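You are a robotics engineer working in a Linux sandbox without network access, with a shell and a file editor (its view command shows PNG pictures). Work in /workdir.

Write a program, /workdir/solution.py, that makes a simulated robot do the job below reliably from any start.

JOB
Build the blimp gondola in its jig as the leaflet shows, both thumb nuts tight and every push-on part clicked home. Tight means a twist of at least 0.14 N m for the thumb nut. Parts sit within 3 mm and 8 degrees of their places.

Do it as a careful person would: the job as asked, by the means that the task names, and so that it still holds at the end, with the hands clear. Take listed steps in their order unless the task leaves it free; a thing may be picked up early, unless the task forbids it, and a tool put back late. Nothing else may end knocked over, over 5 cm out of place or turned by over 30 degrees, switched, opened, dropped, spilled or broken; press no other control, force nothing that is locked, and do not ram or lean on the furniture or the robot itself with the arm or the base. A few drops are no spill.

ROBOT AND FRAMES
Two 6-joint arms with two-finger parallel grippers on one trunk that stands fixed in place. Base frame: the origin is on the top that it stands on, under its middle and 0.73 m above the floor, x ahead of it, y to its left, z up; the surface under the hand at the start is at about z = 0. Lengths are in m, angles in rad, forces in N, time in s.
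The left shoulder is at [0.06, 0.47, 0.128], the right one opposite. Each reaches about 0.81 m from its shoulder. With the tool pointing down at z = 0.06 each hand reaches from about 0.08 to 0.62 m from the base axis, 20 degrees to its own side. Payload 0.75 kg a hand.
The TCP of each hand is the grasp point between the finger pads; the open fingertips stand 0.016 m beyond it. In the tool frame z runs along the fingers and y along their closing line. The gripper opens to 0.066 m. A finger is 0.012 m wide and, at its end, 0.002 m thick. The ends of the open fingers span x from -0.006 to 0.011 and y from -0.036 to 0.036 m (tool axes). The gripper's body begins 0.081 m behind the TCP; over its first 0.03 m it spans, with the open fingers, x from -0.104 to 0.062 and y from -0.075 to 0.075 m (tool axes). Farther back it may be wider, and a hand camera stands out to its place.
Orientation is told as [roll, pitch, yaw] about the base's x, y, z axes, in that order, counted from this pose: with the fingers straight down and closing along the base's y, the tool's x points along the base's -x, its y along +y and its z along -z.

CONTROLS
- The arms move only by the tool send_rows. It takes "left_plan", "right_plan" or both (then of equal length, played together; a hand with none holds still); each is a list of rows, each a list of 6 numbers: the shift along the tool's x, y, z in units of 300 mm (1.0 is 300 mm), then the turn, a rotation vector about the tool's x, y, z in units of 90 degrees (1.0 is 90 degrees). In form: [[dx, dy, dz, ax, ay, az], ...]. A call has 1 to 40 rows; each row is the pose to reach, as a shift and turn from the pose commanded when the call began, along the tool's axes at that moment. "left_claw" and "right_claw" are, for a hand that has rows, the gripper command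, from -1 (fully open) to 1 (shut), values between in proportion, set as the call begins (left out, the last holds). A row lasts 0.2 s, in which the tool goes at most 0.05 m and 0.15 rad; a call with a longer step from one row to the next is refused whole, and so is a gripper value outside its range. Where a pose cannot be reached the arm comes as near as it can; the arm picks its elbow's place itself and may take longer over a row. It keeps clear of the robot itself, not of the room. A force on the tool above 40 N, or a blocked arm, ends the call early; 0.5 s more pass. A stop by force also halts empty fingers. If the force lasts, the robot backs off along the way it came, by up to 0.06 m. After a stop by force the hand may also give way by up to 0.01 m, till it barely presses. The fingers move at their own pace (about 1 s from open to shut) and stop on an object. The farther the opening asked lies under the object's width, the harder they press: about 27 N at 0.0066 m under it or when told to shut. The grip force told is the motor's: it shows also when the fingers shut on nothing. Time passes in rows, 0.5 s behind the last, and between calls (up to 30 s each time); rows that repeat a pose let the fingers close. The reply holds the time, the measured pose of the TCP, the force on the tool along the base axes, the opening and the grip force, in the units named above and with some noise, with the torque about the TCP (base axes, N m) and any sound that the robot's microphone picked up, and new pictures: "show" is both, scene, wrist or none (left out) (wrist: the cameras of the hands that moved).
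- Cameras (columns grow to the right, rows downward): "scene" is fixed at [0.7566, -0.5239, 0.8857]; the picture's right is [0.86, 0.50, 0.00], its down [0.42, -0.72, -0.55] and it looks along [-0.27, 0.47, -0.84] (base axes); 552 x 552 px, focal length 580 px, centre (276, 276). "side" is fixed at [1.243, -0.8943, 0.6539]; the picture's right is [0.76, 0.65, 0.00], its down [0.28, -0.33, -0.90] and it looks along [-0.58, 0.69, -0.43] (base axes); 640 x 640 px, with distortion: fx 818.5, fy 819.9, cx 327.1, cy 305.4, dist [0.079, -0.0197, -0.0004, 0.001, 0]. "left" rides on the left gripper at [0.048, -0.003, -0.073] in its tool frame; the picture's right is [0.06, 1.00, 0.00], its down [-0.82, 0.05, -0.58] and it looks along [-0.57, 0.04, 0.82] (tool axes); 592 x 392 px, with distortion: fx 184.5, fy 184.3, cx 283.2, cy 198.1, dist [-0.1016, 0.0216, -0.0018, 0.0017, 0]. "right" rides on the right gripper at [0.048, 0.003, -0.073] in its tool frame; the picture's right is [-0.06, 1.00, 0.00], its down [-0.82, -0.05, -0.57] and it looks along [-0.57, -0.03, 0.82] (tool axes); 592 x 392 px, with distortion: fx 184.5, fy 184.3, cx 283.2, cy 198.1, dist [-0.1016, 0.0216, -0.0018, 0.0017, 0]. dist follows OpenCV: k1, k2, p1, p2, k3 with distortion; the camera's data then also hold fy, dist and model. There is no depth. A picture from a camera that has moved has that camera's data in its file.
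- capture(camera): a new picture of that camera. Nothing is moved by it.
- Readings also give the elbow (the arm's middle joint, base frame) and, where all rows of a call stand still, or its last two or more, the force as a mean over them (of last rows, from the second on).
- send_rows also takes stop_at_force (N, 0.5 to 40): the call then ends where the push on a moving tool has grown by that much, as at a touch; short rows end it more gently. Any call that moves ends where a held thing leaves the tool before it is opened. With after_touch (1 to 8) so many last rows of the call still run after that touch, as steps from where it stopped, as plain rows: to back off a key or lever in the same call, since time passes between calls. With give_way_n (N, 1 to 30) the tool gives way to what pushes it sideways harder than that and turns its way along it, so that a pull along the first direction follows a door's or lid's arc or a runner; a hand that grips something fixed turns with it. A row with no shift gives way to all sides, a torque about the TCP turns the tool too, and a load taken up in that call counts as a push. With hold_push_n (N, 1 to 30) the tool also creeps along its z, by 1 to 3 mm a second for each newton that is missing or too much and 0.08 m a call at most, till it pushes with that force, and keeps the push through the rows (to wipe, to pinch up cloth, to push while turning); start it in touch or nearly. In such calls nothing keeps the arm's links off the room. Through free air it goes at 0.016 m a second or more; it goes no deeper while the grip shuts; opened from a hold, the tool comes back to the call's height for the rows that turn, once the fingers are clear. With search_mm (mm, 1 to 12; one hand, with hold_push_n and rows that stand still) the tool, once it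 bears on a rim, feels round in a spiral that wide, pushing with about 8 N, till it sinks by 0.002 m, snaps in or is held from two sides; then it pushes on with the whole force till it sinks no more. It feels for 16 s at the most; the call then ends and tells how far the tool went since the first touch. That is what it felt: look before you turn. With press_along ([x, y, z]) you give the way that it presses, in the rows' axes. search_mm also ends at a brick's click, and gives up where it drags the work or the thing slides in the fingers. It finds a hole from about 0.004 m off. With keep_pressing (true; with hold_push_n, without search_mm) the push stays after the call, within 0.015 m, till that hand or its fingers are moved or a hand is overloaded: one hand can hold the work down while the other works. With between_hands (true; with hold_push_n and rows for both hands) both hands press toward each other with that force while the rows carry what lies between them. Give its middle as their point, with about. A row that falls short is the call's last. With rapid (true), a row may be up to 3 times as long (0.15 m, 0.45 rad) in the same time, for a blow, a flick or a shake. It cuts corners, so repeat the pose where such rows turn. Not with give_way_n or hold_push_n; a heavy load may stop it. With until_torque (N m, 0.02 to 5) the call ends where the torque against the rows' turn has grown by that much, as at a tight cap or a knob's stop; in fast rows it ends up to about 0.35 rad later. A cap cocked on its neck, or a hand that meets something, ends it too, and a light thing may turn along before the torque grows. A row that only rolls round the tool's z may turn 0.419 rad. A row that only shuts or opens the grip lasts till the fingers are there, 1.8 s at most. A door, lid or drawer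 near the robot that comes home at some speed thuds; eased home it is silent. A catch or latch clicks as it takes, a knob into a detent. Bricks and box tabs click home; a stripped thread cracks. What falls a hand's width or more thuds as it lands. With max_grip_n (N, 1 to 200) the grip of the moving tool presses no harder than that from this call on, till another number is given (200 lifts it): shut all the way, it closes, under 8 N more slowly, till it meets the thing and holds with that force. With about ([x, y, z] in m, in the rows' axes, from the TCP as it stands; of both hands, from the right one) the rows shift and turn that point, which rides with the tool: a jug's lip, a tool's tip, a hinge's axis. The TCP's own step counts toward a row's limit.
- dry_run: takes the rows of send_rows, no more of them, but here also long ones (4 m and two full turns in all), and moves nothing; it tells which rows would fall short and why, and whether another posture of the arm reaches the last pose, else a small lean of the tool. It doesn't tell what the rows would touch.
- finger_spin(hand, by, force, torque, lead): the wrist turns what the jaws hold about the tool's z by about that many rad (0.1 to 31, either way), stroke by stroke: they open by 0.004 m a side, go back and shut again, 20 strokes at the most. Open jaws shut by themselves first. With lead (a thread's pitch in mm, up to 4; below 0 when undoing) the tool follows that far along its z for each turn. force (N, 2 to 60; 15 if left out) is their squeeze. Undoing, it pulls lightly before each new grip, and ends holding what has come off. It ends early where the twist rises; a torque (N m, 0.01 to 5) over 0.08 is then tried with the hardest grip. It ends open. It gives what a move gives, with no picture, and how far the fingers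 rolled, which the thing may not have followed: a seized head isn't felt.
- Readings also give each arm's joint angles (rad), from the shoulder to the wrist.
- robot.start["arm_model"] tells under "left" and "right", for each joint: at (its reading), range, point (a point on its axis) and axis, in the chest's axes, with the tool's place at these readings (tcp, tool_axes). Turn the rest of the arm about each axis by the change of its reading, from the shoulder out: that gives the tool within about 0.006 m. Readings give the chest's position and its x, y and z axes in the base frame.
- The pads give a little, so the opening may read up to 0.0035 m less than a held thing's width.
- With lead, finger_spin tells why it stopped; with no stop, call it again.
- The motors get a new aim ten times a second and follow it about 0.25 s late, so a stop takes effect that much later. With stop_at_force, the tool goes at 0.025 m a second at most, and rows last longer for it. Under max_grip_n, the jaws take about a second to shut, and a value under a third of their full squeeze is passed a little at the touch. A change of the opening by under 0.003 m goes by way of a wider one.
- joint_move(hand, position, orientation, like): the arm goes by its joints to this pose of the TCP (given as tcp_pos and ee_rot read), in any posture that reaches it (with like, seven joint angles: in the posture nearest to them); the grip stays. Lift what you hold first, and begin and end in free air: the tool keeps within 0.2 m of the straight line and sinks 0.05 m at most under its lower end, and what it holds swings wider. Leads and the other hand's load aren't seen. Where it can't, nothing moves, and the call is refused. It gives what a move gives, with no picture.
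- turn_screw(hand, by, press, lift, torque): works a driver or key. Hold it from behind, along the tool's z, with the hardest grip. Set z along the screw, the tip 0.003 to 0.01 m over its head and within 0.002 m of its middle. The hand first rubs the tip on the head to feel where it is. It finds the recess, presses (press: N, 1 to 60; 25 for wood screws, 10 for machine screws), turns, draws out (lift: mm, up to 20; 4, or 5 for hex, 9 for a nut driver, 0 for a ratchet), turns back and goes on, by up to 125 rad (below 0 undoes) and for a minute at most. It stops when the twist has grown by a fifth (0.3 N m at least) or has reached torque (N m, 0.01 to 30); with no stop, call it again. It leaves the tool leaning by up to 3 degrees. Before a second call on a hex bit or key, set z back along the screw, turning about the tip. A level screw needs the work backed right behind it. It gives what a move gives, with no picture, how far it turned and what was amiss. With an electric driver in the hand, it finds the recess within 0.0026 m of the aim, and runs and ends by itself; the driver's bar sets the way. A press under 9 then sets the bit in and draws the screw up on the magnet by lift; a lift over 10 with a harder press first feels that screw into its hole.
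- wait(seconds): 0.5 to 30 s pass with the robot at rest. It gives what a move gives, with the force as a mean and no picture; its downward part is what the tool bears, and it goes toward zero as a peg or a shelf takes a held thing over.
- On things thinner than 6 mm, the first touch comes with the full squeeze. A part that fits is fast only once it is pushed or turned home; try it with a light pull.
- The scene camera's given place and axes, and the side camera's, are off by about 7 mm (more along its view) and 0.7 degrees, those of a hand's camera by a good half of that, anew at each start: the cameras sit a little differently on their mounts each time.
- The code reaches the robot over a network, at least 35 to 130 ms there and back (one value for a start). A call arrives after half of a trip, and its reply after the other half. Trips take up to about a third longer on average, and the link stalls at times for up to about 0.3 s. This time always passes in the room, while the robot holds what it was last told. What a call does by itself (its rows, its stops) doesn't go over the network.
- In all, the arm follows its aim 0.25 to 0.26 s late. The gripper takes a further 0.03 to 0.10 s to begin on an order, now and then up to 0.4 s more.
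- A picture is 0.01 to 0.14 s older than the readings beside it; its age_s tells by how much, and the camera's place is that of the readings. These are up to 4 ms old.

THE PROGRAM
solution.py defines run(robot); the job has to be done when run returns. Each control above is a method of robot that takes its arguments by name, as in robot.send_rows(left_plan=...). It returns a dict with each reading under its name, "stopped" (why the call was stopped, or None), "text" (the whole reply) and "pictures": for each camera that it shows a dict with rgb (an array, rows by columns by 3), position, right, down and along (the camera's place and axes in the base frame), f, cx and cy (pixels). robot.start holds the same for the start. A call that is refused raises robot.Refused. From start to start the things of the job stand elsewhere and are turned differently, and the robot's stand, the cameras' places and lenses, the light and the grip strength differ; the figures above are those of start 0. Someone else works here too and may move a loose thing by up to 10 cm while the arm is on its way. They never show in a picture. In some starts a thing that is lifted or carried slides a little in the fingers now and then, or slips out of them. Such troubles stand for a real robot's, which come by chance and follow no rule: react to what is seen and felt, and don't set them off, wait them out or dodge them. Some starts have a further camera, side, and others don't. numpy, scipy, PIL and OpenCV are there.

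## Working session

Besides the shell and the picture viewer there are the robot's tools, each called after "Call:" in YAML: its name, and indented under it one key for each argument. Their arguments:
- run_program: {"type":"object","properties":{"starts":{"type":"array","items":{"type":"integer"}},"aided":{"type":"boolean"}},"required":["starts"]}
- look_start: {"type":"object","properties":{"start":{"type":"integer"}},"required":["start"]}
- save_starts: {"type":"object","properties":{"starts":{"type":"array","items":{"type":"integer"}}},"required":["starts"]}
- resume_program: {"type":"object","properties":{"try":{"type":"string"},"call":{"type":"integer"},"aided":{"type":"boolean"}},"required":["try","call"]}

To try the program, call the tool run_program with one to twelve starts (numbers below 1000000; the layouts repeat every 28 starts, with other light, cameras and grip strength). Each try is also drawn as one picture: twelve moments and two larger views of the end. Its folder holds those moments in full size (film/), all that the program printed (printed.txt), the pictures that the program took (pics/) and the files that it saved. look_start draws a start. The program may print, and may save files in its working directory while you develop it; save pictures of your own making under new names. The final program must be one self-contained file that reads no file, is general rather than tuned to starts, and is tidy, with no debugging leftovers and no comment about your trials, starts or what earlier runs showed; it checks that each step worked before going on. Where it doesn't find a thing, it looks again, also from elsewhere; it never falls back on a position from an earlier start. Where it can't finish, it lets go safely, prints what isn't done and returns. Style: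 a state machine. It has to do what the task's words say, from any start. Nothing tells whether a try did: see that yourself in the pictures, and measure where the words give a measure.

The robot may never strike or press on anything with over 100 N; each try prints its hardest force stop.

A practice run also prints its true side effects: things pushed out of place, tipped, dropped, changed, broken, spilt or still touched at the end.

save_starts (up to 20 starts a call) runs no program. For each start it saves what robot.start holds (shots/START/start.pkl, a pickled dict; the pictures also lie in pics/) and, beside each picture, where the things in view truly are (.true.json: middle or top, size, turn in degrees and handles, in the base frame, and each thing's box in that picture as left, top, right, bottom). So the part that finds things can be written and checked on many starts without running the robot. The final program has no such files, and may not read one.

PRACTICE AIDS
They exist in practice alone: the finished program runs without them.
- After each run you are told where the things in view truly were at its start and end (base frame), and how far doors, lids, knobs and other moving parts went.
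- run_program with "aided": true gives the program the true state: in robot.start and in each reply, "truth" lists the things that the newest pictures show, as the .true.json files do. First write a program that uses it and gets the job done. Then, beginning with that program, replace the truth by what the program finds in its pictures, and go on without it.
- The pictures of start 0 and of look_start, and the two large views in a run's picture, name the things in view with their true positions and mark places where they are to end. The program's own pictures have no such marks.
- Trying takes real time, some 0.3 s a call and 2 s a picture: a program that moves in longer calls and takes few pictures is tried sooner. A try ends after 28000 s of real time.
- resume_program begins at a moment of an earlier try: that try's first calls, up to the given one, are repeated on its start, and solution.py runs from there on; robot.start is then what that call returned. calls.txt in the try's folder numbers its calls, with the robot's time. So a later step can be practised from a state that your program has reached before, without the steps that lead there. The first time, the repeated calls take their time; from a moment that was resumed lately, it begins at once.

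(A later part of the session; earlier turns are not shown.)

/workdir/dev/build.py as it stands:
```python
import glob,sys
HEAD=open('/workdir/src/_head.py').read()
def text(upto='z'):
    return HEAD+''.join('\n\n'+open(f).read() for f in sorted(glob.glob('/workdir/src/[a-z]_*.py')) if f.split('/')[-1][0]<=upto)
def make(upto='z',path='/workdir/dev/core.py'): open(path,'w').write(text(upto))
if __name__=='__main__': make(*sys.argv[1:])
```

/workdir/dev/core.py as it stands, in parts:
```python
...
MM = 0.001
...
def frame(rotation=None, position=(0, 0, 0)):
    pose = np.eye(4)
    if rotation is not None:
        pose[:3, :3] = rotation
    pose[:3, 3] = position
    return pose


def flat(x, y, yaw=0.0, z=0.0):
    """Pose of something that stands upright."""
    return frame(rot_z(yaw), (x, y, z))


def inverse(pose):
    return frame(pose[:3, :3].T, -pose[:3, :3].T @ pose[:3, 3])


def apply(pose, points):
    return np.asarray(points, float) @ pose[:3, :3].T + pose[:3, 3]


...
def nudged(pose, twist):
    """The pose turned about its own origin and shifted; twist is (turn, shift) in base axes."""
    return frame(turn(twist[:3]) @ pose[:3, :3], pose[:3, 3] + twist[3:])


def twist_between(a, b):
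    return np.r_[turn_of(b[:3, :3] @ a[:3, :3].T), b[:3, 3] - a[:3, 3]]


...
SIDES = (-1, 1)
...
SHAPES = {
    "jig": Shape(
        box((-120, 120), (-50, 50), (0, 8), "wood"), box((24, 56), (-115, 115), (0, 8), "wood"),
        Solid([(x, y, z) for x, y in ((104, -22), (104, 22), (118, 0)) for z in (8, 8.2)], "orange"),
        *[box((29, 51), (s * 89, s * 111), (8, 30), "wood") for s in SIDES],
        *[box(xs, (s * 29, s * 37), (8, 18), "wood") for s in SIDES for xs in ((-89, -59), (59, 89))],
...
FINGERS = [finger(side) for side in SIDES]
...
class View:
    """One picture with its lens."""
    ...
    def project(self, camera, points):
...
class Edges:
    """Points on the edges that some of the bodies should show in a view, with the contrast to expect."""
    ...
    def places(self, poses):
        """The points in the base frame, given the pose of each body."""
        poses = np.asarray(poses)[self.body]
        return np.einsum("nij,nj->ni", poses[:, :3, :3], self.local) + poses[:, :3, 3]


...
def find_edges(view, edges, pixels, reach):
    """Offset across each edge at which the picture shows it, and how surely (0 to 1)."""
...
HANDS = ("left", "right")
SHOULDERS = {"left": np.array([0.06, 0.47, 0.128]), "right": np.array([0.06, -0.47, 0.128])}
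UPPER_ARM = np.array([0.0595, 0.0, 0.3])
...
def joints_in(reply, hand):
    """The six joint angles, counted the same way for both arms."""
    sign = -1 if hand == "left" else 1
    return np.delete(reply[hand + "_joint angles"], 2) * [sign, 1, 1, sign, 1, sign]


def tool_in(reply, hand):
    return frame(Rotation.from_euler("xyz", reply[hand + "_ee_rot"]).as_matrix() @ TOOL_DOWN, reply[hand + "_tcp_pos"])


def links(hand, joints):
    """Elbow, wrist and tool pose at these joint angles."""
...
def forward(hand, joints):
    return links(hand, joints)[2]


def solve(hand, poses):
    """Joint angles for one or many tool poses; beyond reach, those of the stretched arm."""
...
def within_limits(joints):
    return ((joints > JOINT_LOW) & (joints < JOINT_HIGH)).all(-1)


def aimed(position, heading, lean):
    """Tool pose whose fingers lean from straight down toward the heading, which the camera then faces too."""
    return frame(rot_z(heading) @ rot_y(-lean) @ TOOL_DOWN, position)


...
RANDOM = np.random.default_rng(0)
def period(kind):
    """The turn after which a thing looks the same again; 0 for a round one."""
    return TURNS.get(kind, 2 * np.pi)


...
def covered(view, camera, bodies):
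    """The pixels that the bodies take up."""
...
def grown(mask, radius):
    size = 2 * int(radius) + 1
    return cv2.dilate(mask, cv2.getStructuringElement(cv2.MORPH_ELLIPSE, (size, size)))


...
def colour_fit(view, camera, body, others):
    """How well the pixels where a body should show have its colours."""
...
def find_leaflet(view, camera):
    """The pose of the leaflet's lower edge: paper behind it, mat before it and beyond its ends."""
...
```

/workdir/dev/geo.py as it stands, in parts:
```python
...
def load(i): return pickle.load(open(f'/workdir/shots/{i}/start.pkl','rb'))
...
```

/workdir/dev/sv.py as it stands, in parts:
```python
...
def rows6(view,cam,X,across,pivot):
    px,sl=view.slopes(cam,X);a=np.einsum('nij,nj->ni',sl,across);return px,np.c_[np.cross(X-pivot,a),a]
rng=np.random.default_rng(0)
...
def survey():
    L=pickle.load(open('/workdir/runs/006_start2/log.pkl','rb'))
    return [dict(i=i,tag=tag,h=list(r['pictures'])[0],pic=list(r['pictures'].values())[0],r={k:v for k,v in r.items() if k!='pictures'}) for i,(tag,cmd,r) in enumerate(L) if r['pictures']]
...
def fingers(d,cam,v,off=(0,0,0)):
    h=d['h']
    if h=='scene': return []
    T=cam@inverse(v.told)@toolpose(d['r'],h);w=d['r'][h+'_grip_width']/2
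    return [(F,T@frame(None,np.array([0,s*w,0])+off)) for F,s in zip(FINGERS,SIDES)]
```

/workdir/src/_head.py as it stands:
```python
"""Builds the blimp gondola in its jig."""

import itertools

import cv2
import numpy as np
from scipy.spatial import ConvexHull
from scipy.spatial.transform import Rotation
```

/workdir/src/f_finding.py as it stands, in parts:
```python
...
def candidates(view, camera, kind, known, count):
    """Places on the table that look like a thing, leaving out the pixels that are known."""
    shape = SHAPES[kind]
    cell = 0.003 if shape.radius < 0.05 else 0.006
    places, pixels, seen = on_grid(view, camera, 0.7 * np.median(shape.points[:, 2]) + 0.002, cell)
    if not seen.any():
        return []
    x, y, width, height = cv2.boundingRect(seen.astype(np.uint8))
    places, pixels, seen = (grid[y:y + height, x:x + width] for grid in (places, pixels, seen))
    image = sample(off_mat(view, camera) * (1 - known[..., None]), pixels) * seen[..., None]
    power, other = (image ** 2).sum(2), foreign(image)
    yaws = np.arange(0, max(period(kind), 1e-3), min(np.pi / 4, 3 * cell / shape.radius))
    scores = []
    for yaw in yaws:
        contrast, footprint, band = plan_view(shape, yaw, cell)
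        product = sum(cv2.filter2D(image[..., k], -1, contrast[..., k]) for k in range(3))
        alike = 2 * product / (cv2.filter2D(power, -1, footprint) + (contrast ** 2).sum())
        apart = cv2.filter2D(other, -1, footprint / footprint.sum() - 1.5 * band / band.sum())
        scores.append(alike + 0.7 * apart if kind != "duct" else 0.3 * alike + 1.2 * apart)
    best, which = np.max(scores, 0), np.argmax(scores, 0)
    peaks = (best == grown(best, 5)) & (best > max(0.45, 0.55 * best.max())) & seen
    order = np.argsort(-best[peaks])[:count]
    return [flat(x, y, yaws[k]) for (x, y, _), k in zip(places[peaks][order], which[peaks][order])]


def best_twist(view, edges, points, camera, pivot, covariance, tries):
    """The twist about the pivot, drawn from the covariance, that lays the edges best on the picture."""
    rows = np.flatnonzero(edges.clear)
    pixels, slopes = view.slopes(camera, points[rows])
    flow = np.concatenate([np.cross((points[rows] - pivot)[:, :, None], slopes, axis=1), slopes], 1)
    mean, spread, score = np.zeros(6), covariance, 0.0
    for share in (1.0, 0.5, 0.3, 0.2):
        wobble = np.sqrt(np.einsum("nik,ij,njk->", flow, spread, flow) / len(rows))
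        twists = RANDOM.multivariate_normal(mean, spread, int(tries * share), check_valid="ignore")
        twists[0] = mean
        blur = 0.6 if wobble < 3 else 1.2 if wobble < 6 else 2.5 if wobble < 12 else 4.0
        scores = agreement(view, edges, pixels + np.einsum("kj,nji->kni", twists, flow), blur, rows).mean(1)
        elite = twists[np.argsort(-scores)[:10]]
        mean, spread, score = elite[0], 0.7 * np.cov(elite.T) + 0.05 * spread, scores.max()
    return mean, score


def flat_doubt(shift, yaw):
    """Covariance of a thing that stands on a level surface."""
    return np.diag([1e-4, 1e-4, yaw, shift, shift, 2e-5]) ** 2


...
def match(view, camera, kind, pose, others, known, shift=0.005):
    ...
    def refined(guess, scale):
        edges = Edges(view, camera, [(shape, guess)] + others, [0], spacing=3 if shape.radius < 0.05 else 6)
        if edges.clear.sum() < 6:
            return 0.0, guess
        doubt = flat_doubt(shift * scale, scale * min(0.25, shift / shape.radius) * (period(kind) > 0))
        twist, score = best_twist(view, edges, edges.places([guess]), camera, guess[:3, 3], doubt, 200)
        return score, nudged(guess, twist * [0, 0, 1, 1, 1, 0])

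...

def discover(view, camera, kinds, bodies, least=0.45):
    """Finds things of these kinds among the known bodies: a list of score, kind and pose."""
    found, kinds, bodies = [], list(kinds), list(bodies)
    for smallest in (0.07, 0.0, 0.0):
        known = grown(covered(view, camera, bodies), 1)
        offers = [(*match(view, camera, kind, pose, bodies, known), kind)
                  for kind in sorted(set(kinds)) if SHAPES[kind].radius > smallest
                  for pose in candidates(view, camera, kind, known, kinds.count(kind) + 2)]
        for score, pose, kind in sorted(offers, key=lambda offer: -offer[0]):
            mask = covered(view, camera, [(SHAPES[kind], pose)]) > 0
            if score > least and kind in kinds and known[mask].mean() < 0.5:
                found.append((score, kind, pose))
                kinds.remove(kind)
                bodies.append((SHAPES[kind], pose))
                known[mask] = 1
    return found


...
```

View /workdir/dev/v/a.png

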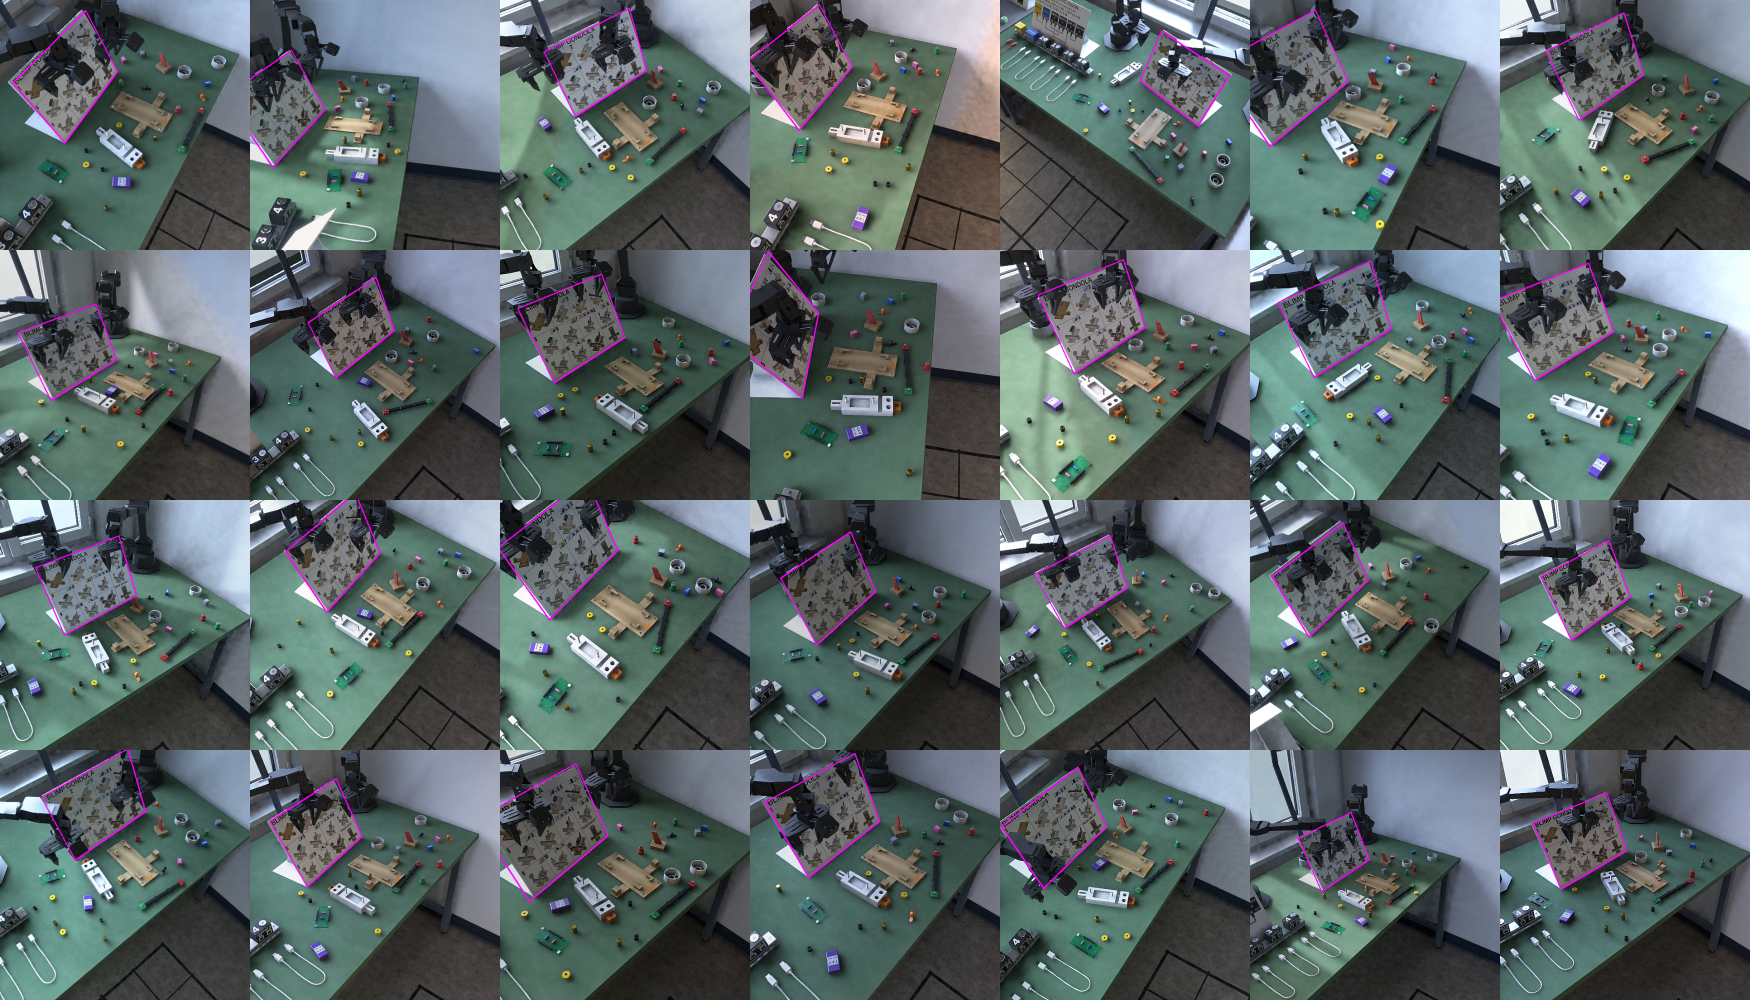

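```bash
cd /workdir; python3 - <<'EOF'
s=open('src/f_finding.py').read()
s=s.replace('''        scores.append(alike + 0.7 * apart if kind != "duct" else 0.3 * alike + 1.2 * apart)
''','''        scores.append(0.3 * alike + 0.8 * apart if kind == "duct" else alike + 0.3 * apart)
''').replace("(best > max(0.45, 0.55 * best.max()))","(best > max(0.3, 0.5 * best.max()))")
s=s.replace("def discover(view, camera, kinds, bodies, least=0.45):","def discover(view, camera, kinds, bodies):")
s=s.replace("for smallest in (0.07, 0.0, 0.0):","for smallest, least in ((0.07, 0.45), (0.0, 0.62), (0.0, 0.4)):")
s=s.replace("kinds.count(kind) + 2)]","kinds.count(kind) + 3)]")
open('src/f_finding.py','w').write(s)
EOF
cat > src/g_world.py <<'EOF'
OFFSETS, FLEX, BASE, WANDER, MOUNT = slice(0, 6), slice(6, 9), slice(9, 15), slice(15, 21), slice(21, 27)
ARM_DOUBT = np.r_[0.012, 0.015, 0.015, 0.035, 0.035, 0.04, 0.01, 0.015, 0.03, [0.004] * 3, 0.005, 0.005, 0.003,
                  [0.0015] * 3, [0.0004] * 3, [0.005] * 3, [0.003] * 3]
SCENE_DOUBT = np.r_[[0.012] * 3, [0.01] * 3]
MODEL_DOUBT = np.r_[[0.001] * 3, [0.00012] * 3]


def base_shift(hand, errors):
    return nudged(frame(None, SHOULDERS[hand]), errors[BASE]) @ frame(None, -SHOULDERS[hand])


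def corrected(hand, joints, read, errors):
    """Where a tool truly is that reads like this."""
    elbow, wrist, tool = links(hand, joints)
    out = np.array([np.cos(joints[0]), np.sin(joints[0]), 0])
    levers = np.array([wrist - SHOULDERS[hand], wrist - elbow, tool[:3, 3] - wrist]) @ out
    bent = joints + errors[OFFSETS]
    bent[[1, 2, 4]] += errors[FLEX] * levers
    return nudged(base_shift(hand, errors) @ forward(hand, bent) @ inverse(tool) @ read, errors[WANDER])


def carried(offset):
    """Turns a twist about one point into the same motion about a point this far from it."""
    matrix = np.eye(6)
    matrix[3:, :3] = np.cross(offset, np.eye(3))
    return matrix


class Thing:
    """A thing on the table, in the gondola or in a hand; in a hand its pose counts from the tool."""

    def __init__(self, kind):
        self.kind, self.shape = kind, SHAPES[kind]
        self.pose, self.hand, self.fitted = None, None, False


class World:
    """A Kalman filter over the errors of arms and cameras and the poses of all things, fed by edges in pictures."""

    def __init__(self, start):
        self.reading = start
        self.errors = {"left": np.zeros(27), "right": np.zeros(27), "scene": np.zeros(6)}
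        self.slots = {"left": slice(0, 27), "right": slice(27, 54), "scene": slice(54, 60)}
        self.covariance = np.diag(np.r_[ARM_DOUBT, ARM_DOUBT, SCENE_DOUBT] ** 2)
        self.things, self.leaflet = [], None

    def note(self, reply):
        """Takes in new readings; the small error that no model explains is forgotten as an arm moves on."""
        for hand in HANDS:
            kept = np.exp(-np.linalg.norm(joints_in(reply, hand) - joints_in(self.reading, hand)))
            rows = np.arange(len(self.covariance))[self.slots[hand]][WANDER]
            self.errors[hand][WANDER] *= kept
            self.covariance[rows] *= kept
            self.covariance[:, rows] *= kept
            self.covariance[rows, rows] += (1 - kept ** 2) * ARM_DOUBT[WANDER] ** 2
        self.reading = reply

    def put(self, thing, pose, doubt, hand=None, on=None):
        """Gives a thing a new pose, to within the doubt of the table, a hand or another thing."""
        if thing not in self.slots:
            self.slots[thing] = slice(len(self.covariance), len(self.covariance) + 6)
            self.covariance = np.pad(self.covariance, (0, 6))
        if thing not in self.things:
            self.things.append(thing)
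        slot, link = self.slots[thing], np.zeros((6, len(self.covariance)))
        if on is not None:
            link[:, self.slots[on]] = carried(pose[:3, 3] - on.pose[:3, 3])
        shared = link @ self.covariance
        self.covariance[slot], self.covariance[:, slot] = shared, shared.T
        self.covariance[slot, slot] = shared @ link.T + doubt
        thing.pose, thing.hand = pose, hand

    def loosen(self, thing, doubt):
        self.covariance[self.slots[thing], self.slots[thing]] += doubt

    def tool(self, hand, change=0.0):
        return corrected(hand, joints_in(self.reading, hand), tool_in(self.reading, hand), self.errors[hand] + change)

    def camera(self, source, view, change=0.0):
        errors = self.errors[source] + change
        if source == "scene":
            return nudged(view.told, errors)
        return self.tool(source, change) @ nudged(inverse(tool_in(self.reading, source)) @ view.told, errors[MOUNT])

    def where(self, thing):
        return thing.pose if thing.hand is None else self.tool(thing.hand) @ thing.pose

    def joints_for(self, hand, poses):
        """The joint readings at which the tool truly has these poses."""
        return solve(hand, inverse(base_shift(hand, self.errors[hand])) @ poses) - self.errors[hand][OFFSETS]

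    def screens(self, source):
        """What else hides things from a camera: the leaflet and a hand's own fingers."""
        bodies = [] if self.leaflet is None else [(SHAPES["leaflet"], self.leaflet)]
        if source in HANDS:
            tool, half = self.tool(source), self.reading[source + "_grip_width"] / 2
            bodies += [(shape, tool @ frame(None, (0, side * half, 0))) for shape, side in zip(FINGERS, SIDES)]
        return bodies

    def bodies(self, source, without=None):
        return [(thing.shape, self.where(thing)) for thing in self.things if thing is not without] + self.screens(source)

    def sensitivity(self, source, pose_at):
        """How a pose turns and shifts with each entry of the filter."""
        matrix, steps = np.zeros((6, len(self.covariance))), np.eye(len(self.errors[source])) * 1e-5
        pose = pose_at(0.0)
        matrix[:, self.slots[source]] = np.transpose([twist_between(pose, pose_at(step)) for step in steps]) / 1e-5
        return pose, matrix

    def relations(self, source, view):
        """For each thing, how it seems to move before the camera with each entry of the filter."""
        camera, of_camera = self.sensitivity(source, lambda change: self.camera(source, view, change))
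        matrices = []
        for thing in self.things:
            origin = self.where(thing)[:3, 3]
            matrix = -carried(origin - camera[:3, 3]) @ of_camera
            if thing.hand is None:
                matrix[:, self.slots[thing]] += np.eye(6)
            else:
                tool, of_tool = self.sensitivity(thing.hand, lambda change: self.tool(thing.hand, change))
                matrix += carried(origin - tool[:3, 3]) @ of_tool
                matrix[:, self.slots[thing]] += np.kron(np.eye(2), tool[:3, :3])
            matrices.append(matrix)
        return matrices

    def advance(self, change):
        for source in self.errors:
            self.errors[source] += change[self.slots[source]]
        for thing in self.things:
            thing.pose = nudged(thing.pose, change[self.slots[thing]])

    def edges(self, source, view):
        """The expected edges, their places, and how far each moves across itself with a twist of its thing."""
        camera, bodies = self.camera(source, view), self.bodies(source)
        edges = Edges(view, camera, bodies, range(len(self.things)), spacing=3.0 if source == "scene" else 4.0)
        poses = np.array([pose for _, pose in bodies])
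        points = edges.places(poses)
        across = np.einsum("nij,nj->ni", view.slopes(camera, points)[1], edges.across)
        return edges, points, np.c_[np.cross(points - poses[edges.body, :3, 3], across), across]

    def align(self, source, view, relations):
        """Searches widely for each thing whose place in the picture is unsure, the largest first."""
        camera, (edges, points, rates) = self.camera(source, view), self.edges(source, view)
        change, covariance = np.zeros(len(self.covariance)), self.covariance
        counts = np.bincount(edges.body[edges.clear], minlength=len(self.things))
        for index in np.argsort(-counts)[:np.count_nonzero(counts >= 8)]:
            rows, relation = np.flatnonzero(edges.clear & (edges.body == index)), relations[index]
            rows = rows[::1 + len(rows) // 250]
            information = rates[rows].T @ rates[rows] / len(rows)
            doubt, pose = relation @ covariance @ relation.T, self.where(self.things[index])
            if np.trace(information @ doubt) > 0.5:
                moved = nudged(pose, relation @ change)
                twist, score = best_twist(view, edges, rows, apply(moved @ inverse(pose), points[rows]), camera,
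                                          moved[:3, 3], 2.5 * doubt, 1500 if len(rows) > 60 else 500)
                if score > 0.35:
                    gain = covariance @ relation.T @ np.linalg.solve(np.eye(6) + 4 * information @ doubt, 4 * information)
                    change, covariance = change + gain @ twist, covariance - gain @ relation @ covariance
        return change

    def observe(self, source, view):
        """Corrects everything by one picture and tells how well each thing in it agrees with its expected edges."""
        relations = self.relations(source, view)
        total = self.align(source, view, relations)
        self.advance(total)
        unity, scores = np.eye(len(total)), {}
        for reach in (3.0, 2.0):
            edges, _, rates = self.edges(source, view)
            if not len(edges):
                return {}
            offsets, quality = find_edges(view, edges, edges.pixels, reach)
            groups = {index: np.flatnonzero(edges.body == index) for index in np.unique(edges.body)}
            step = np.zeros(len(total))
            for scale in (reach / 2, reach / 3, 0.6):
                information, pull, scores = np.zeros_like(unity), np.zeros(len(total)), {}
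                for index, rows in groups.items():
                    thing, relation, clear = self.things[index], relations[index], edges.clear[rows]
                    weights = quality[rows] / (1 + ((offsets[rows] - rates[rows] @ (relation @ step)) / scale) ** 2) ** 2
                    if clear.sum() >= 8:
                        scores[thing] = weights[clear].mean()
                    if scores.get(thing, weights.mean() * 2) > 0.15:
                        weighted = rates[rows].T * weights / 0.5 ** 2
                        soften = np.linalg.inv(np.eye(6) + weighted @ rates[rows] * MODEL_DOUBT ** 2)
                        information += relation.T @ (soften @ weighted @ rates[rows]) @ relation
                        pull += relation.T @ (soften @ weighted @ offsets[rows])
                system = unity + self.covariance @ information
                step = np.linalg.solve(system, self.covariance @ pull - total)
            self.advance(step)
            total += step
        covariance = np.linalg.solve(system, self.covariance)
        self.covariance = (covariance + covariance.T) / 2
        return scores
EOF
python3 - <<'EOF'
s=open('/workdir/src/f_finding.py').read()
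s=s.replace('''def best_twist(view, edges, points, camera, pivot, covariance, tries):
    """The twist about the pivot, drawn from the covariance, that lays the edges best on the picture."""
    rows = np.flatnonzero(edges.clear)
    pixels, slopes = view.slopes(camera, points[rows])
    flow = np.concatenate([np.cross((points[rows] - pivot)[:, :, None], slopes, axis=1), slopes], 1)
''','''def best_twist(view, edges, rows, points, camera, pivot, covariance, tries):
    """The twist about the pivot, drawn from the covariance, that lays some edge points best on the picture."""
    pixels, slopes = view.slopes(camera, points)
    flow = np.concatenate([np.cross((points - pivot)[:, :, None], slopes, axis=1), slopes], 1)
''').replace('''pixels + np.einsum("kj,nji->kni", twists, flow)''','''pixels + np.tensordot(twists, flow, (1, 1))''')
s=s.replace('''        if edges.clear.sum() < 6:
''','''        rows = np.flatnonzero(edges.clear)
        if len(rows) < 6:
''').replace("best_twist(view, edges, edges.places([guess]), camera","best_twist(view, edges, rows, edges.places([guess])[rows], camera")
open('/workdir/src/f_finding.py','w').write(s)
EOF
cd dev; python3 build.py; cat > t9.py <<'EOF'
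from sv import *
import time,sys
O,C=pickle.load(open('ba.pkl','rb'));V=survey();J=[P for n,P in O if n=='jig'][0]
W=World(V[1]['r']);rng=np.random.default_rng(int(sys.argv[1]));G={}
for n,P in O:
    t=Thing(n);W.put(t,nudged(P,np.r_[0,0,rng.normal()*.03,rng.normal(0,.003,2),0]),flat_doubt(.005,.06));G[t]=P
first=[d for d in V if d['i'] in(5,39)]
for d in first+[d for d in V if d['h']!='scene'][int(sys.argv[1])::3]:
    W.note(d['r']);v=View(d['pic']);h=d['h'];c0=W.camera(h,v);t0=time.time();sc=W.observe(h,v);c=W.camera(h,v);dt=time.time()-t0
    t=min(sc,key=lambda t:np.linalg.norm(t.pose[:3,3]-c[:3,3]));e=twist_between(inverse(C[d['i']])@G[t],inverse(c)@t.pose);j=twist_between(c0,c)
    print(d['i'],h[0],round(dt,2),'jump',np.degrees(np.linalg.norm(j[:3])).round(2),(np.linalg.norm(j[3:])*1e3).round(1),t.kind[:6],(e[3:]*1e3).round(1),'mount',(W.errors[h][24:]*1e3).round(1),'low:',{t.kind[:7]:round(float(s),2) for t,s in sc.items() if s<.35},np.median(list(sc.values())).round(2))
EOF
python3 t9.py 0
```

```text
5 r 0.29 jump 2.89 4.0 hull [-0.2  0.2 -0.6] mount [ 0.2 -1.3  0. ] low: {'boom': 0.32} 0.5
39 l 0.21 jump 3.34 6.7 duct [ 0.1 -0.2  0. ] mount [ 0.6 -1.2 -0.4] low: {'jig': 0.33} 0.47
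2 r 0.13 jump 0.85 2.2 board [ 0.1 -0.4  0.6] mount [ 0.8 -2.9  0.1] low: {} 0.5
5 r 0.11 jump 0.06 0.1 hull [-0.2  0.2 -0.6] mount [ 0.8 -2.9  0.1] low: {'boom': 0.32} 0.51
8 r 0.16 jump 0.7 2.9 nut [ 0.1 -1.   2. ] mount [ 0.3 -3.7  0.1] low: {'boom': 0.29, 'orange ': 0.17, 'jig': 0.33} 0.37
11 r 0.15 jump 0.3 2.0 jig [ 0.1 -0.7  0.6] mount [-0.3 -4.   2.3] low: {'duct': 0.14, 'red pod': 0.29, 'green p': 0.25} 0.43
14 r 0.13 jump 0.16 0.3 slug [-0.  -0.4  1.4] mount [-0.4 -3.7  1.9] low: {'duct': 0.12, 'boom': 0.27, 'red pod': 0.29, 'green p': 0.17, 'black p': 0.22, 'radio': 0.22, 'camera': 0.23} 0.36
17 r 0.16 jump 0.45 1.6 hull [ 0.2  0.1 -0.1] mount [-0.5 -3.1  1.2] low: {'duct': 0.21, 'red pod': 0.31, 'green p': 0.29} 0.42
20 r 0.1 jump 0.15 0.8 nut [-0.2 -0.7  0.5] mount [-0.3 -3.   1.6] low: {'hull': 0.31, 'boom': 0.3, 'orange ': 0.31, 'jig': 0.33} 0.33
23 r 0.11 jump 0.08 1.7 batter [-0.5  0.7 -1.4] mount [-0.3 -3.   1. ] low: {'battery': 0.22, 'duct': 0.11, 'boom': 0.13, 'red pod': 0.18, 'green p': 0.27, 'black p': 0.26, 'jig': 0.29, 'stand': 0.32, 'radio': 0.27, 'camera': 0.13, 'fin': 0.35} 0.27
27 r 0.13 jump 0.05 0.3 spacer [-0.1 -0.3  0.1] mount [-0.3 -3.   0.9] low: {'hull': 0.08, 'spacer': 0.28, 'boom': 0.27, 'jig': 0.24} 0.28
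30 r 0.15 jump 0.1 0.3 slug [ 0.3 -0.4  0.2] mount [-0.3 -2.9  0.7] low: {'slug': 0.34, 'spacer': 0.28, 'board': 0.33} 0.33
33 r 0.15 jump 0.12 0.4 jig [-0.2 -0.3  0.6] mount [-0.3 -2.9  0.7] low: {'spacer': 0.26, 'slug': 0.23, 'board': 0.14, 'boom': 0.34, 'orange ': 0.21} 0.3
37 l 0.1 jump 0.37 2.0 radio [ 0.2 -0.3  0.8] mount [ 1.6 -1.4 -0.2] low: {} 0.57
40 l 0.15 jump 0.2 1.3 duct [-0.  -0.3  0.2] mount [ 2.2 -3.2 -2.1] low: {'jig': 0.33} 0.47
43 l 0.13 jump 0.07 0.7 fin [-1.3 -1.6  0.6] mount [ 2.9 -3.9 -1.9] low: {'fin': 0.19} 0.45
46 l 0.11 jump 0.29 1.9 green  [ 0.  -0.1  0.6] mount [ 3.8 -4.5 -2.8] low: {'green p': 0.25, 'fin': 0.04} 0.43
49 l 0.16 jump 0.31 0.5 jig [ 0.  -0.4  0.4] mount [ 4.1 -4.5 -2.3] low: {'boom': 0.33, 'stand': 0.34} 0.44
52 l 0.13 jump 0.09 0.3 jig [-0.5  0.1 -0.3] mount [ 4.  -4.5 -2.5] low: {'boom': 0.31, 'orange ': 0.22, 'jig': 0.22, 'camera': 0.01} 0.22
55 l 0.14 jump 0.29 0.6 hull [-0.   0.  -0.4] mount [ 3.9 -4.4 -1.9] low: {'spacer': 0.33, 'board': 0.3} 0.53
58 l 0.09 jump 0.16 0.6 red po [ 0.2 -0.2  0.4] mount [ 3.8 -4.2 -2.2] low: {'boom': 0.03, 'black p': 0.18, 'jig': 0.32} 0.52
61 l 0.12 jump 0.22 0.6 jig [ 0.6 -0.6  0.3] mount [ 3.7 -4.2 -2.1] low: {'boom': 0.26, 'jig': 0.27} 0.4
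64 l 0.09 jump 0.04 0.8 boom [-0.  -0.5  1.3] mount [ 3.7 -4.2 -2.1] low: {'boom': 0.29, 'camera': 0.32} 0.3
67 l 0.16 jump 0.42 0.4 red po [ 0.2 -0.6  0.5] mount [ 3.7 -4.  -2.4] low: {'hull': 0.2, 'slug': 0.14, 'spacer': 0.18, 'board': 0.04, 'boom': 0.26, 'nut': 0.34, 'black p': 0.21, 'jig': 0.3, 'stand': 0.34, 'fin': 0.03} 0.3
70 l 0.11 jump 0.16 0.7 gyro [ 0.2 -0.3  1. ] mount [ 3.7 -4.  -2.5] low: {'hull': 0.1, 'boom': 0.21, 'orange ': 0.31, 'nut': 0.22, 'jig': 0.25} 0.31
73 l 0.16 jump 0.13 0.8 radio [-0.1 -0.3  0.3] mount [ 3.9 -3.9 -2.4] low: {'hull': 0.13, 'battery': 0.26, 'boom': 0.14, 'green p': 0.3, 'black p': 0.07, 'jig': 0.25, 'camera': 0.24, 'fin': 0.05} 0.26
76 l 0.11 jump 0.16 0.4 jig [ 0.2 -0.5  0.7] mount [ 3.8 -3.9 -2.4] low: {'slug': 0.32, 'spacer': 0.2, 'board': 0.22} 0.37
79 l 0.11 jump 0.07 0.7 fin [-1.8  0.3  1.5] mount [ 3.9 -3.9 -2.4] low: {'green p': 0.35, 'jig': 0.35, 'fin': 0.05} 0.43
```

```bash
cd /workdir; cat > src/h_space.py <<'EOF'
MAP_ORIGIN, MAP_SIZE = np.array([-0.02, -0.62]), (1280, 880)
MARGINS = (1.5, 4, 7, 11, 16)
HEADROOM = np.array([0.001, 0.003, 0.006])


def hand_points(opening):
    """Points on the hand in the tool's axes, and for each a grade of how much room it needs."""
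    rows = []
    for z, back, front, inner, outer in ((16, -3, 8, 0, 2), (9, -5, 10, 0.6, 4), (1, -8, 12, 1.2, 8), (-8, -11, 15, 2, 12),
                                         (-18, -15, 19, 3, 17), (-30, -22, 26, 4, 23), (-44, -29, 30, 5, 27)):
        rows += [(x, side * (opening / MM / 2 + y), z, int(z < 0)) for side in SIDES for y in (inner, outer)
                 for x in np.linspace(back, front, 3 if z > 0 else 4)]
    rows += [(x, y, z, 2) for x, z in ((-22, -60), (0, -60), (22, -60)) for y in range(-80, 81, 16)]
    rows += [(x, y, z, 2) for x, z in ((40, -72), (62, -72), (62, -95)) for y in (-10, 0, 10)]
    rows += [(x, y, z, 2) for x, z in ((-50, -85), (-80, -82), (-107, -88), (-112, -130)) for y in (-24, -8, 8, 24)]
    rows += [(x, y, z, 2) for x in (-35, 35) for y in (-45, 0, 45) for z in (-100, -140, -190)]
    rows = np.array(rows)
    return rows[:, :3] * MM, rows[:, 3].astype(int)


def arm_points(hand, joints):
    """Points along the lower sides of upper arm and forearm, for many postures at once."""
    swing, upper, lower = joints[:, 0], joints[:, 1], joints[:, 1] + joints[:, 2]
    first = np.array([(0.025, z) for z in np.arange(0.1, 0.31, 0.02)] + [(0.085, 0.28), (0.085, 0.31)])
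    second = np.array([(0.03, z) for z in np.arange(0.0, 0.33, 0.025)])

    def swung(points, angle):
        c, s = np.cos(angle)[:, None], np.sin(angle)[:, None]
        return np.stack([c * points[:, 0] + s * points[:, 1], c * points[:, 1] - s * points[:, 0]], -1)

    out, up = np.moveaxis(np.hstack([swung(first, upper), swung(UPPER_ARM[None, ::2], upper) + swung(second, lower)]), -1, 0)
    c, s = np.cos(swing)[:, None], np.sin(swing)[:, None]
    return SHOULDERS[hand] + np.hstack([np.dstack([c * out - s * y, s * out + c * y, up]) for y in (-0.035, 0.0, 0.035)])


def map_cells(points):
    return np.round((points[..., :2] - MAP_ORIGIN) / MM).astype(np.int32)


class Space:
    """The height in mm of everything on the table, widened by several margins."""

    def __init__(self, bodies, leaflet, clutter):
        heights = clutter.copy()
        for back in range(0, 260, 4):
            corners = [(-x * MM, y, 0) for x in (back - 4, back + 4) for y in (-0.217, 0.217)]
            self.draw(heights, apply(leaflet, corners), min(2.07 * back + 8, 280, 620 - 2.3 * back))
        for shape, pose in bodies:
            for solid in shape.solids:
                corners = apply(pose, solid.corners)
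                self.draw(heights, corners, corners[:, 2].max() / MM, [apply(pose, cut.corners) for cut in solid.cuts])
        self.heights, layers, done = heights, [], 0
        for margin in MARGINS:
            heights = grown(heights, int(margin) - done)
            layers.append(heights)
            done = int(margin)
        self.layers = np.array(layers)

    @staticmethod
    def draw(heights, corners, top, cuts=()):
        cells = np.clip(map_cells(corners), 0, np.array(MAP_SIZE[::-1]) - 1)
        x, y, width, height = cv2.boundingRect(cells)
        patch = np.zeros((height, width), np.int16)
        cv2.fillConvexPoly(patch, cv2.convexHull(cells - [x, y]).astype(np.int32), round(top))
        for cut in cuts:
            cv2.fillConvexPoly(patch, cv2.convexHull(map_cells(cut) - [x, y]).astype(np.int32), round(cut[:, 2].min() / MM))
        np.maximum(heights[y:y + height, x:x + width], patch, out=heights[y:y + height, x:x + width])

    def room(self, points, grades):
        """For each set of points 0 if it touches something, up to 3 if it has room to spare."""
        cells = np.clip(map_cells(points), 0, np.array(MAP_SIZE[::-1]) - 1)
        lowest = (points[..., 2] - HEADROOM[grades]) / MM
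        return sum((lowest > self.layers[grades + spare, cells[..., 1], cells[..., 0]]).all(-1) for spare in range(3))

    def room_for(self, hand, joints, tools, points, grades):
        """The same for an arm in many postures, with these points riding on its tool."""
        arm = arm_points(hand, joints)
        riding = np.einsum("nij,pj->npi", tools[:, :3, :3], points) + tools[:, None, :3, 3]
        return np.minimum(self.room(riding, grades), self.room(arm, np.full(arm.shape[1], 2)))
EOF
cat > src/i_planning.py <<'EOF'
PAD = np.array([0.0023, 0.0, 0.012])
TIP_CORNERS = np.array([(-0.003, 0, 0.016), (0.008, 0, 0.016)])
LEANS = np.radians([-36, -29, -22, -15, -8, 0, 8, 15, 22, 29, 36, 43, 50])
FULL_OPENING = 0.066
HOVER = 0.04

Hold = collections.namedtuple("Hold", "x y z heading width cost fits", defaults=(0.0, True))
HOLDS = {
    "hull": [Hold(x, 0, 10, 0, 56, abs(x + 3) / 15) for x in (-33, -18, -3, 12, 27)],
    "battery": [Hold(x, 0, 12, 0, 34, abs(x) / 10) for x in (-12, 0, 12)],
    "slug": [Hold(0, 0, 20, 0, 14)],
    "spacer": [Hold(0, 0, 6, 0, 14)],
    "boom": [Hold(0, 0, 5, 90, 12)] + [Hold(0, s * y, 3, 90, 12, y / 40) for s in SIDES for y in (20, 48, 70)]
            + [Hold(0, s * 100, 14, a, 8, 2 + abs(a) / 15, False) for s in SIDES for a in (-30, -15, 0, 15, 30)],
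    "board": [Hold(x, 0, 2, 0, 50, abs(x) / 10) for x in (-15, 0, 15)],
    "nut": [Hold(0, 0, 3, 0, 22)],
    "fin": [Hold(-3, 0, 6, 0, 6)],
    "camera": [Hold(0, 0, 9, 0, 24)],
    "gyro": [Hold(0, 0, 10, 0, 26), Hold(0, 0, 10, 90, 16, 0.5)],
    "green pod": [Hold(0, 0, 4, 0, 24), Hold(0, 0, 17, 0, 18, 1)],
    "duct": [Hold(0, 0, 10, 0, 58)],
    "black propeller": [Hold(0, 0, 9, a, 14, abs(a - 90) / 90) for a in (0, 45, 90, 135)],
}
HOLDS.update({"radio": HOLDS["gyro"], "red pod": HOLDS["green pod"], "orange propeller": HOLDS["black propeller"]})
Move = collections.namedtuple("Move", "hand grasp source target final")


class Grasp:
    """A pose of the tool in a part's axes, leaning about the closing line, with its lowest tip at the hold's height."""

    def __init__(self, hold, flipped, lean):
        rotation = aimed(np.zeros(3), np.radians(hold.heading) + flipped * np.pi, lean)[:3, :3]
        position = np.array([hold.x, hold.y, hold.z]) * MM
        position -= np.r_[(rotation @ PAD)[:2], (TIP_CORNERS @ rotation[2]).min()]
        self.tool, self.hold, self.width = frame(rotation, position), hold, hold.width * MM
        self.opening = min(self.width + 0.013, FULL_OPENING)
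        self.cost = hold.cost + (lean / 0.55) ** 2 + 0.5 * (lean < 0)


def grasps_of(kind):
    flips = (0, 1) if period(kind) > np.pi else (0,)
    return [Grasp(hold, flipped, lean) for hold in HOLDS[kind] for flipped in flips for lean in LEANS]


def equivalents(spacing):
    """The turns about the vertical that leave a part as good as it was."""
    return np.array([flat(0, 0, yaw) for yaw in np.arange(0, 2 * np.pi - 0.01, spacing or np.pi / 12)])


def tool_costs(world, space, hand, tools, opening, lift=0.0):
    """How awkward each of many tool poses is; infinite where the arm can't hold it or come down to it."""
    flat_tools = tools.reshape(-1, 4, 4)
    above = flat_tools.copy()
    above[:, 2, 3] += HOVER
    joints, higher = world.joints_for(hand, flat_tools), world.joints_for(hand, above)
    costs = np.full(len(joints), np.inf)
    rows = np.flatnonzero(within_limits(joints) & within_limits(higher) & (np.abs(joints - higher).max(1) < 0.6))
    for some in np.array_split(rows, 1 + len(rows) // 2000):
        q, lifted = joints[some], flat_tools[some].copy()
        lifted[:, 2, 3] += lift
        room = space.room_for(hand, q, lifted, *hand_points(opening))
        strain = (np.maximum(0.8 - q[:, 2], 0) / 0.3) ** 2 + (np.maximum(0.6 - q[:, 4], 0) / 0.3) ** 2
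        costs[some] = np.array([np.inf, 2.5, 0.6, 0.0])[room] + strain + 0.3 * q[:, 3] ** 2 + 0.02 * q[:, 5] ** 2
    return costs.reshape(tools.shape[:-2])


def grasp_costs(world, space, grasps, poses, spacing, lift=lambda grasp: 0.0):
    """Cost of each hand and grasp on a part at each pose, and the part's equivalent pose that gives it."""
    turned = np.asarray(poses)[:, None] @ equivalents(spacing)
    costs = np.array([[tool_costs(world, space, hand, turned @ grasp.tool, grasp.opening, lift(grasp))
                       for grasp in grasps] for hand in HANDS])
    return np.moveaxis(costs.min(-1), -1, 0), turned, np.moveaxis(costs.argmin(-1), -1, 0)


def resting_places(space, thing, mat):
    """Poses on the free mat at which a part can be put down for a new grasp."""
    free = cv2.distanceTransform(np.uint8((space.heights == 0) & mat), cv2.DIST_L2, 3) * MM
    yaws = np.arange(0, max(period(thing.kind), 1e-3), np.pi / 12 if thing.shape.radius > 0.05 else np.pi / 8)
    poses = np.array([flat(x, y, yaw) for x in np.arange(0.24, 0.62, 0.02) for y in np.arange(-0.4, 0.45, 0.02) for yaw in yaws])
    outline = thing.shape.points[::1 + len(thing.shape.points) // 150]
    cells = map_cells(np.einsum("nij,pj->npi", poses[:, :3, :3], outline) + poses[:, None, :3, 3])
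    gaps = free[cells[..., 1], cells[..., 0]].min(1)
    return poses[gaps > 0.01], np.maximum(0.025 - gaps[gaps > 0.01], 0) * 100


def plan_moves(world, spaces, thing, goal, spacing, mat, shunned=()):
    """The cheapest moves that bring a part to its goal, by way of the table where one grasp can't do it."""
    with_it, without_it = spaces
    grasps = grasps_of(thing.kind)
    own = np.array([[grasp.cost + 3 * sum(np.abs(grasp.tool - move.grasp.tool).max() < 0.15 for move in shunned
                                          if move.hand == hand) for grasp in grasps] for hand in HANDS])
    first = grasp_costs(world, with_it, grasps, [thing.pose], period(thing.kind))
    last = grasp_costs(world, without_it, grasps, [goal], spacing, lambda grasp: shortfall(thing.kind, grasp))
    last[0][:, :, [not grasp.hold.fits for grasp in grasps]] = np.inf

    def move(start, i, end, j):
        costs = start[0][i] + own + end[0][j]
        h, g = np.unravel_index(costs.argmin(), costs.shape)
        return Move(HANDS[h], grasps[g], start[1][i, start[2][i, h, g]], end[1][j, end[2][j, h, g]], end is last)

    plans = [((first[0] + own + last[0]).min(), [move(first, 0, last, 0)])]
    if plans[0][0] > REGRASP_COST + 1.5 and thing.kind != "fin":
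        places, tight = resting_places(without_it, thing, mat)
        some = RANDOM.permutation(len(places))[:60000 // len(grasps) // len(equivalents(period(thing.kind))) * 4]
        between = grasp_costs(world, without_it, grasps, places[some], period(thing.kind))
        costs, toll = between[0].reshape(len(some), -1), REGRASP_COST + tight[some]
        there = (costs + (first[0] + own).ravel()).min(1) + toll
        onward = (costs + (last[0] + own).ravel()).min(1)
        i = (there + onward).argmin()
        plans.append((there[i] + onward[i], [move(first, 0, between, i), move(between, i, last, 0)]))
        near, far = np.argsort(there)[:150], np.argsort(onward + toll)[:150]
        twice = np.array([there[k] + (costs[k] + own.ravel() + costs[far]).min(1) + toll[far] + onward[far] for k in near])
        i, j = near[twice.argmin() // len(far)], far[twice.argmin() % len(far)]
        plans.append((twice.min(), [move(first, 0, between, i), move(between, i, between, j), move(between, j, last, 0)]))
    cost, moves = min(plans, key=lambda plan: plan[0])
    return cost, moves if np.isfinite(cost) else []


REGRASP_COST = 3.0


def shortfall(kind, grasp):
    """How far above its place a part must be let go so that the fingertips stay off the hull."""
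    return max(0.0, 0.0095 - grasp.hold.z * MM) if kind == "boom" and abs(grasp.hold.y) < 35 else 0.0
EOF
sed -i 's/^import itertools/import collections\nimport itertools/' src/_head.py
cd dev; python3 build.py; cat > mklay.py <<'EOF'
# rough layouts for planner tests: scene detection with the camera corrected by the truth
from sv import *
import json
from scipy.optimize import least_squares
NM={'gondola hull':['hull'],'flight battery':['battery'],'propeller duct':['duct'],'ballast slug':['slug'],'board spacer':['spacer'],'control board':['board'],'motor boom':['boom'],'motor pod':['red pod','green pod'],'blimp propeller':['orange propeller','black propeller'],'thumb nut':['nut']}
out={}
for s in range(28):
    st=pickle.load(open(f'../shots/{s}/start.pkl','rb'));v=View(st['pictures']['scene']);tr=json.load(open(f'../shots/{s}/pics/000_scene.true.json'))['things']
    X=np.array([t['centre'] for t in tr]);U=np.array([[(t['box'][0]+t['box'][2])/2,(t['box'][1]+t['box'][3])/2] for t in tr])-.5
    x=least_squares(lambda x:np.r_[(v.project(nudged(v.told,x),X)-U).ravel(),x/.02],np.zeros(6),loss='soft_l1').x;cam=nudged(v.told,x);L=[];kn=covered(v,cam,[])
    used=set()
    for t in tr:
        ks=NM[t['name']];P=flat(*t['centre'][:2],np.radians(t['yaw']-90))
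        if ks[0]=='hull': P=P@flat(.005,0)
        k=ks[0] if len(ks)==1 else max([k for k in ks if k not in used],key=lambda k:colour_fit(v,cam,(SHAPES[k],P),[]));used.add(k);L.append((k,P))
    lf=find_leaflet(v,cam)[1];want=['jig','fin in stand','gyro','radio','camera']
    F=discover(v,cam,want,[(SHAPES[k],P) for k,P in L]+[(SHAPES['leaflet'],lf)]);L+=[(k,P) for a,k,P in F];out[s]=(L,lf,cam)
    print(s,len(L),[(P[:2,3]*1e3).round().tolist() for k,P in L if k=='jig'],set(want)-{k for a,k,P in F},end=' | ')
pickle.dump(out,open('lay.pkl','wb'))
EOF
python3 mklay.py
```

```text
0 21 [[485.0, 62.0]] set() | 1 20 [[484.0, 116.0]] {'fin in stand'} | 2 20 [[483.0, 62.0]] {'gyro'} | 3 21 [[485.0, 64.0]] set() | 4 20 [[483.0, 59.0]] {'gyro'} | 5 21 [[484.0, 63.0]] set() | 6 21 [[483.0, 63.0]] set() | 7 21 [[483.0, 64.0]] set() | 8 21 [[484.0, 62.0]] set() | 9 21 [[482.0, 113.0]] set() | 10 21 [[485.0, 111.0]] set() | 11 21 [[483.0, 63.0]] set() | 12 21 [[483.0, 64.0]] set() | 13 20 [[484.0, 63.0]] {'camera'} | 14 21 [[482.0, 61.0]] set() | 15 21 [[483.0, 62.0]] set() | 16 21 [[484.0, 61.0]] set() | 17 21 [[483.0, 63.0]] set() | 18 21 [[483.0, 61.0]] set() | 19 20 [[484.0, 112.0]] {'gyro'} | 20 21 [[482.0, 64.0]] set() | 21 21 [[433.0, 63.0]] set() | 22 21 [[483.0, 64.0]] set() | 23 20 [[482.0, 113.0]] {'fin in stand'} | 24 21 [[483.0, 63.0]] set() | 25 21 [[484.0, 62.0]] set() | 26 21 [[480.0, 64.0]] set() | 27 21 [[481.0, 65.0]] set() | 
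```

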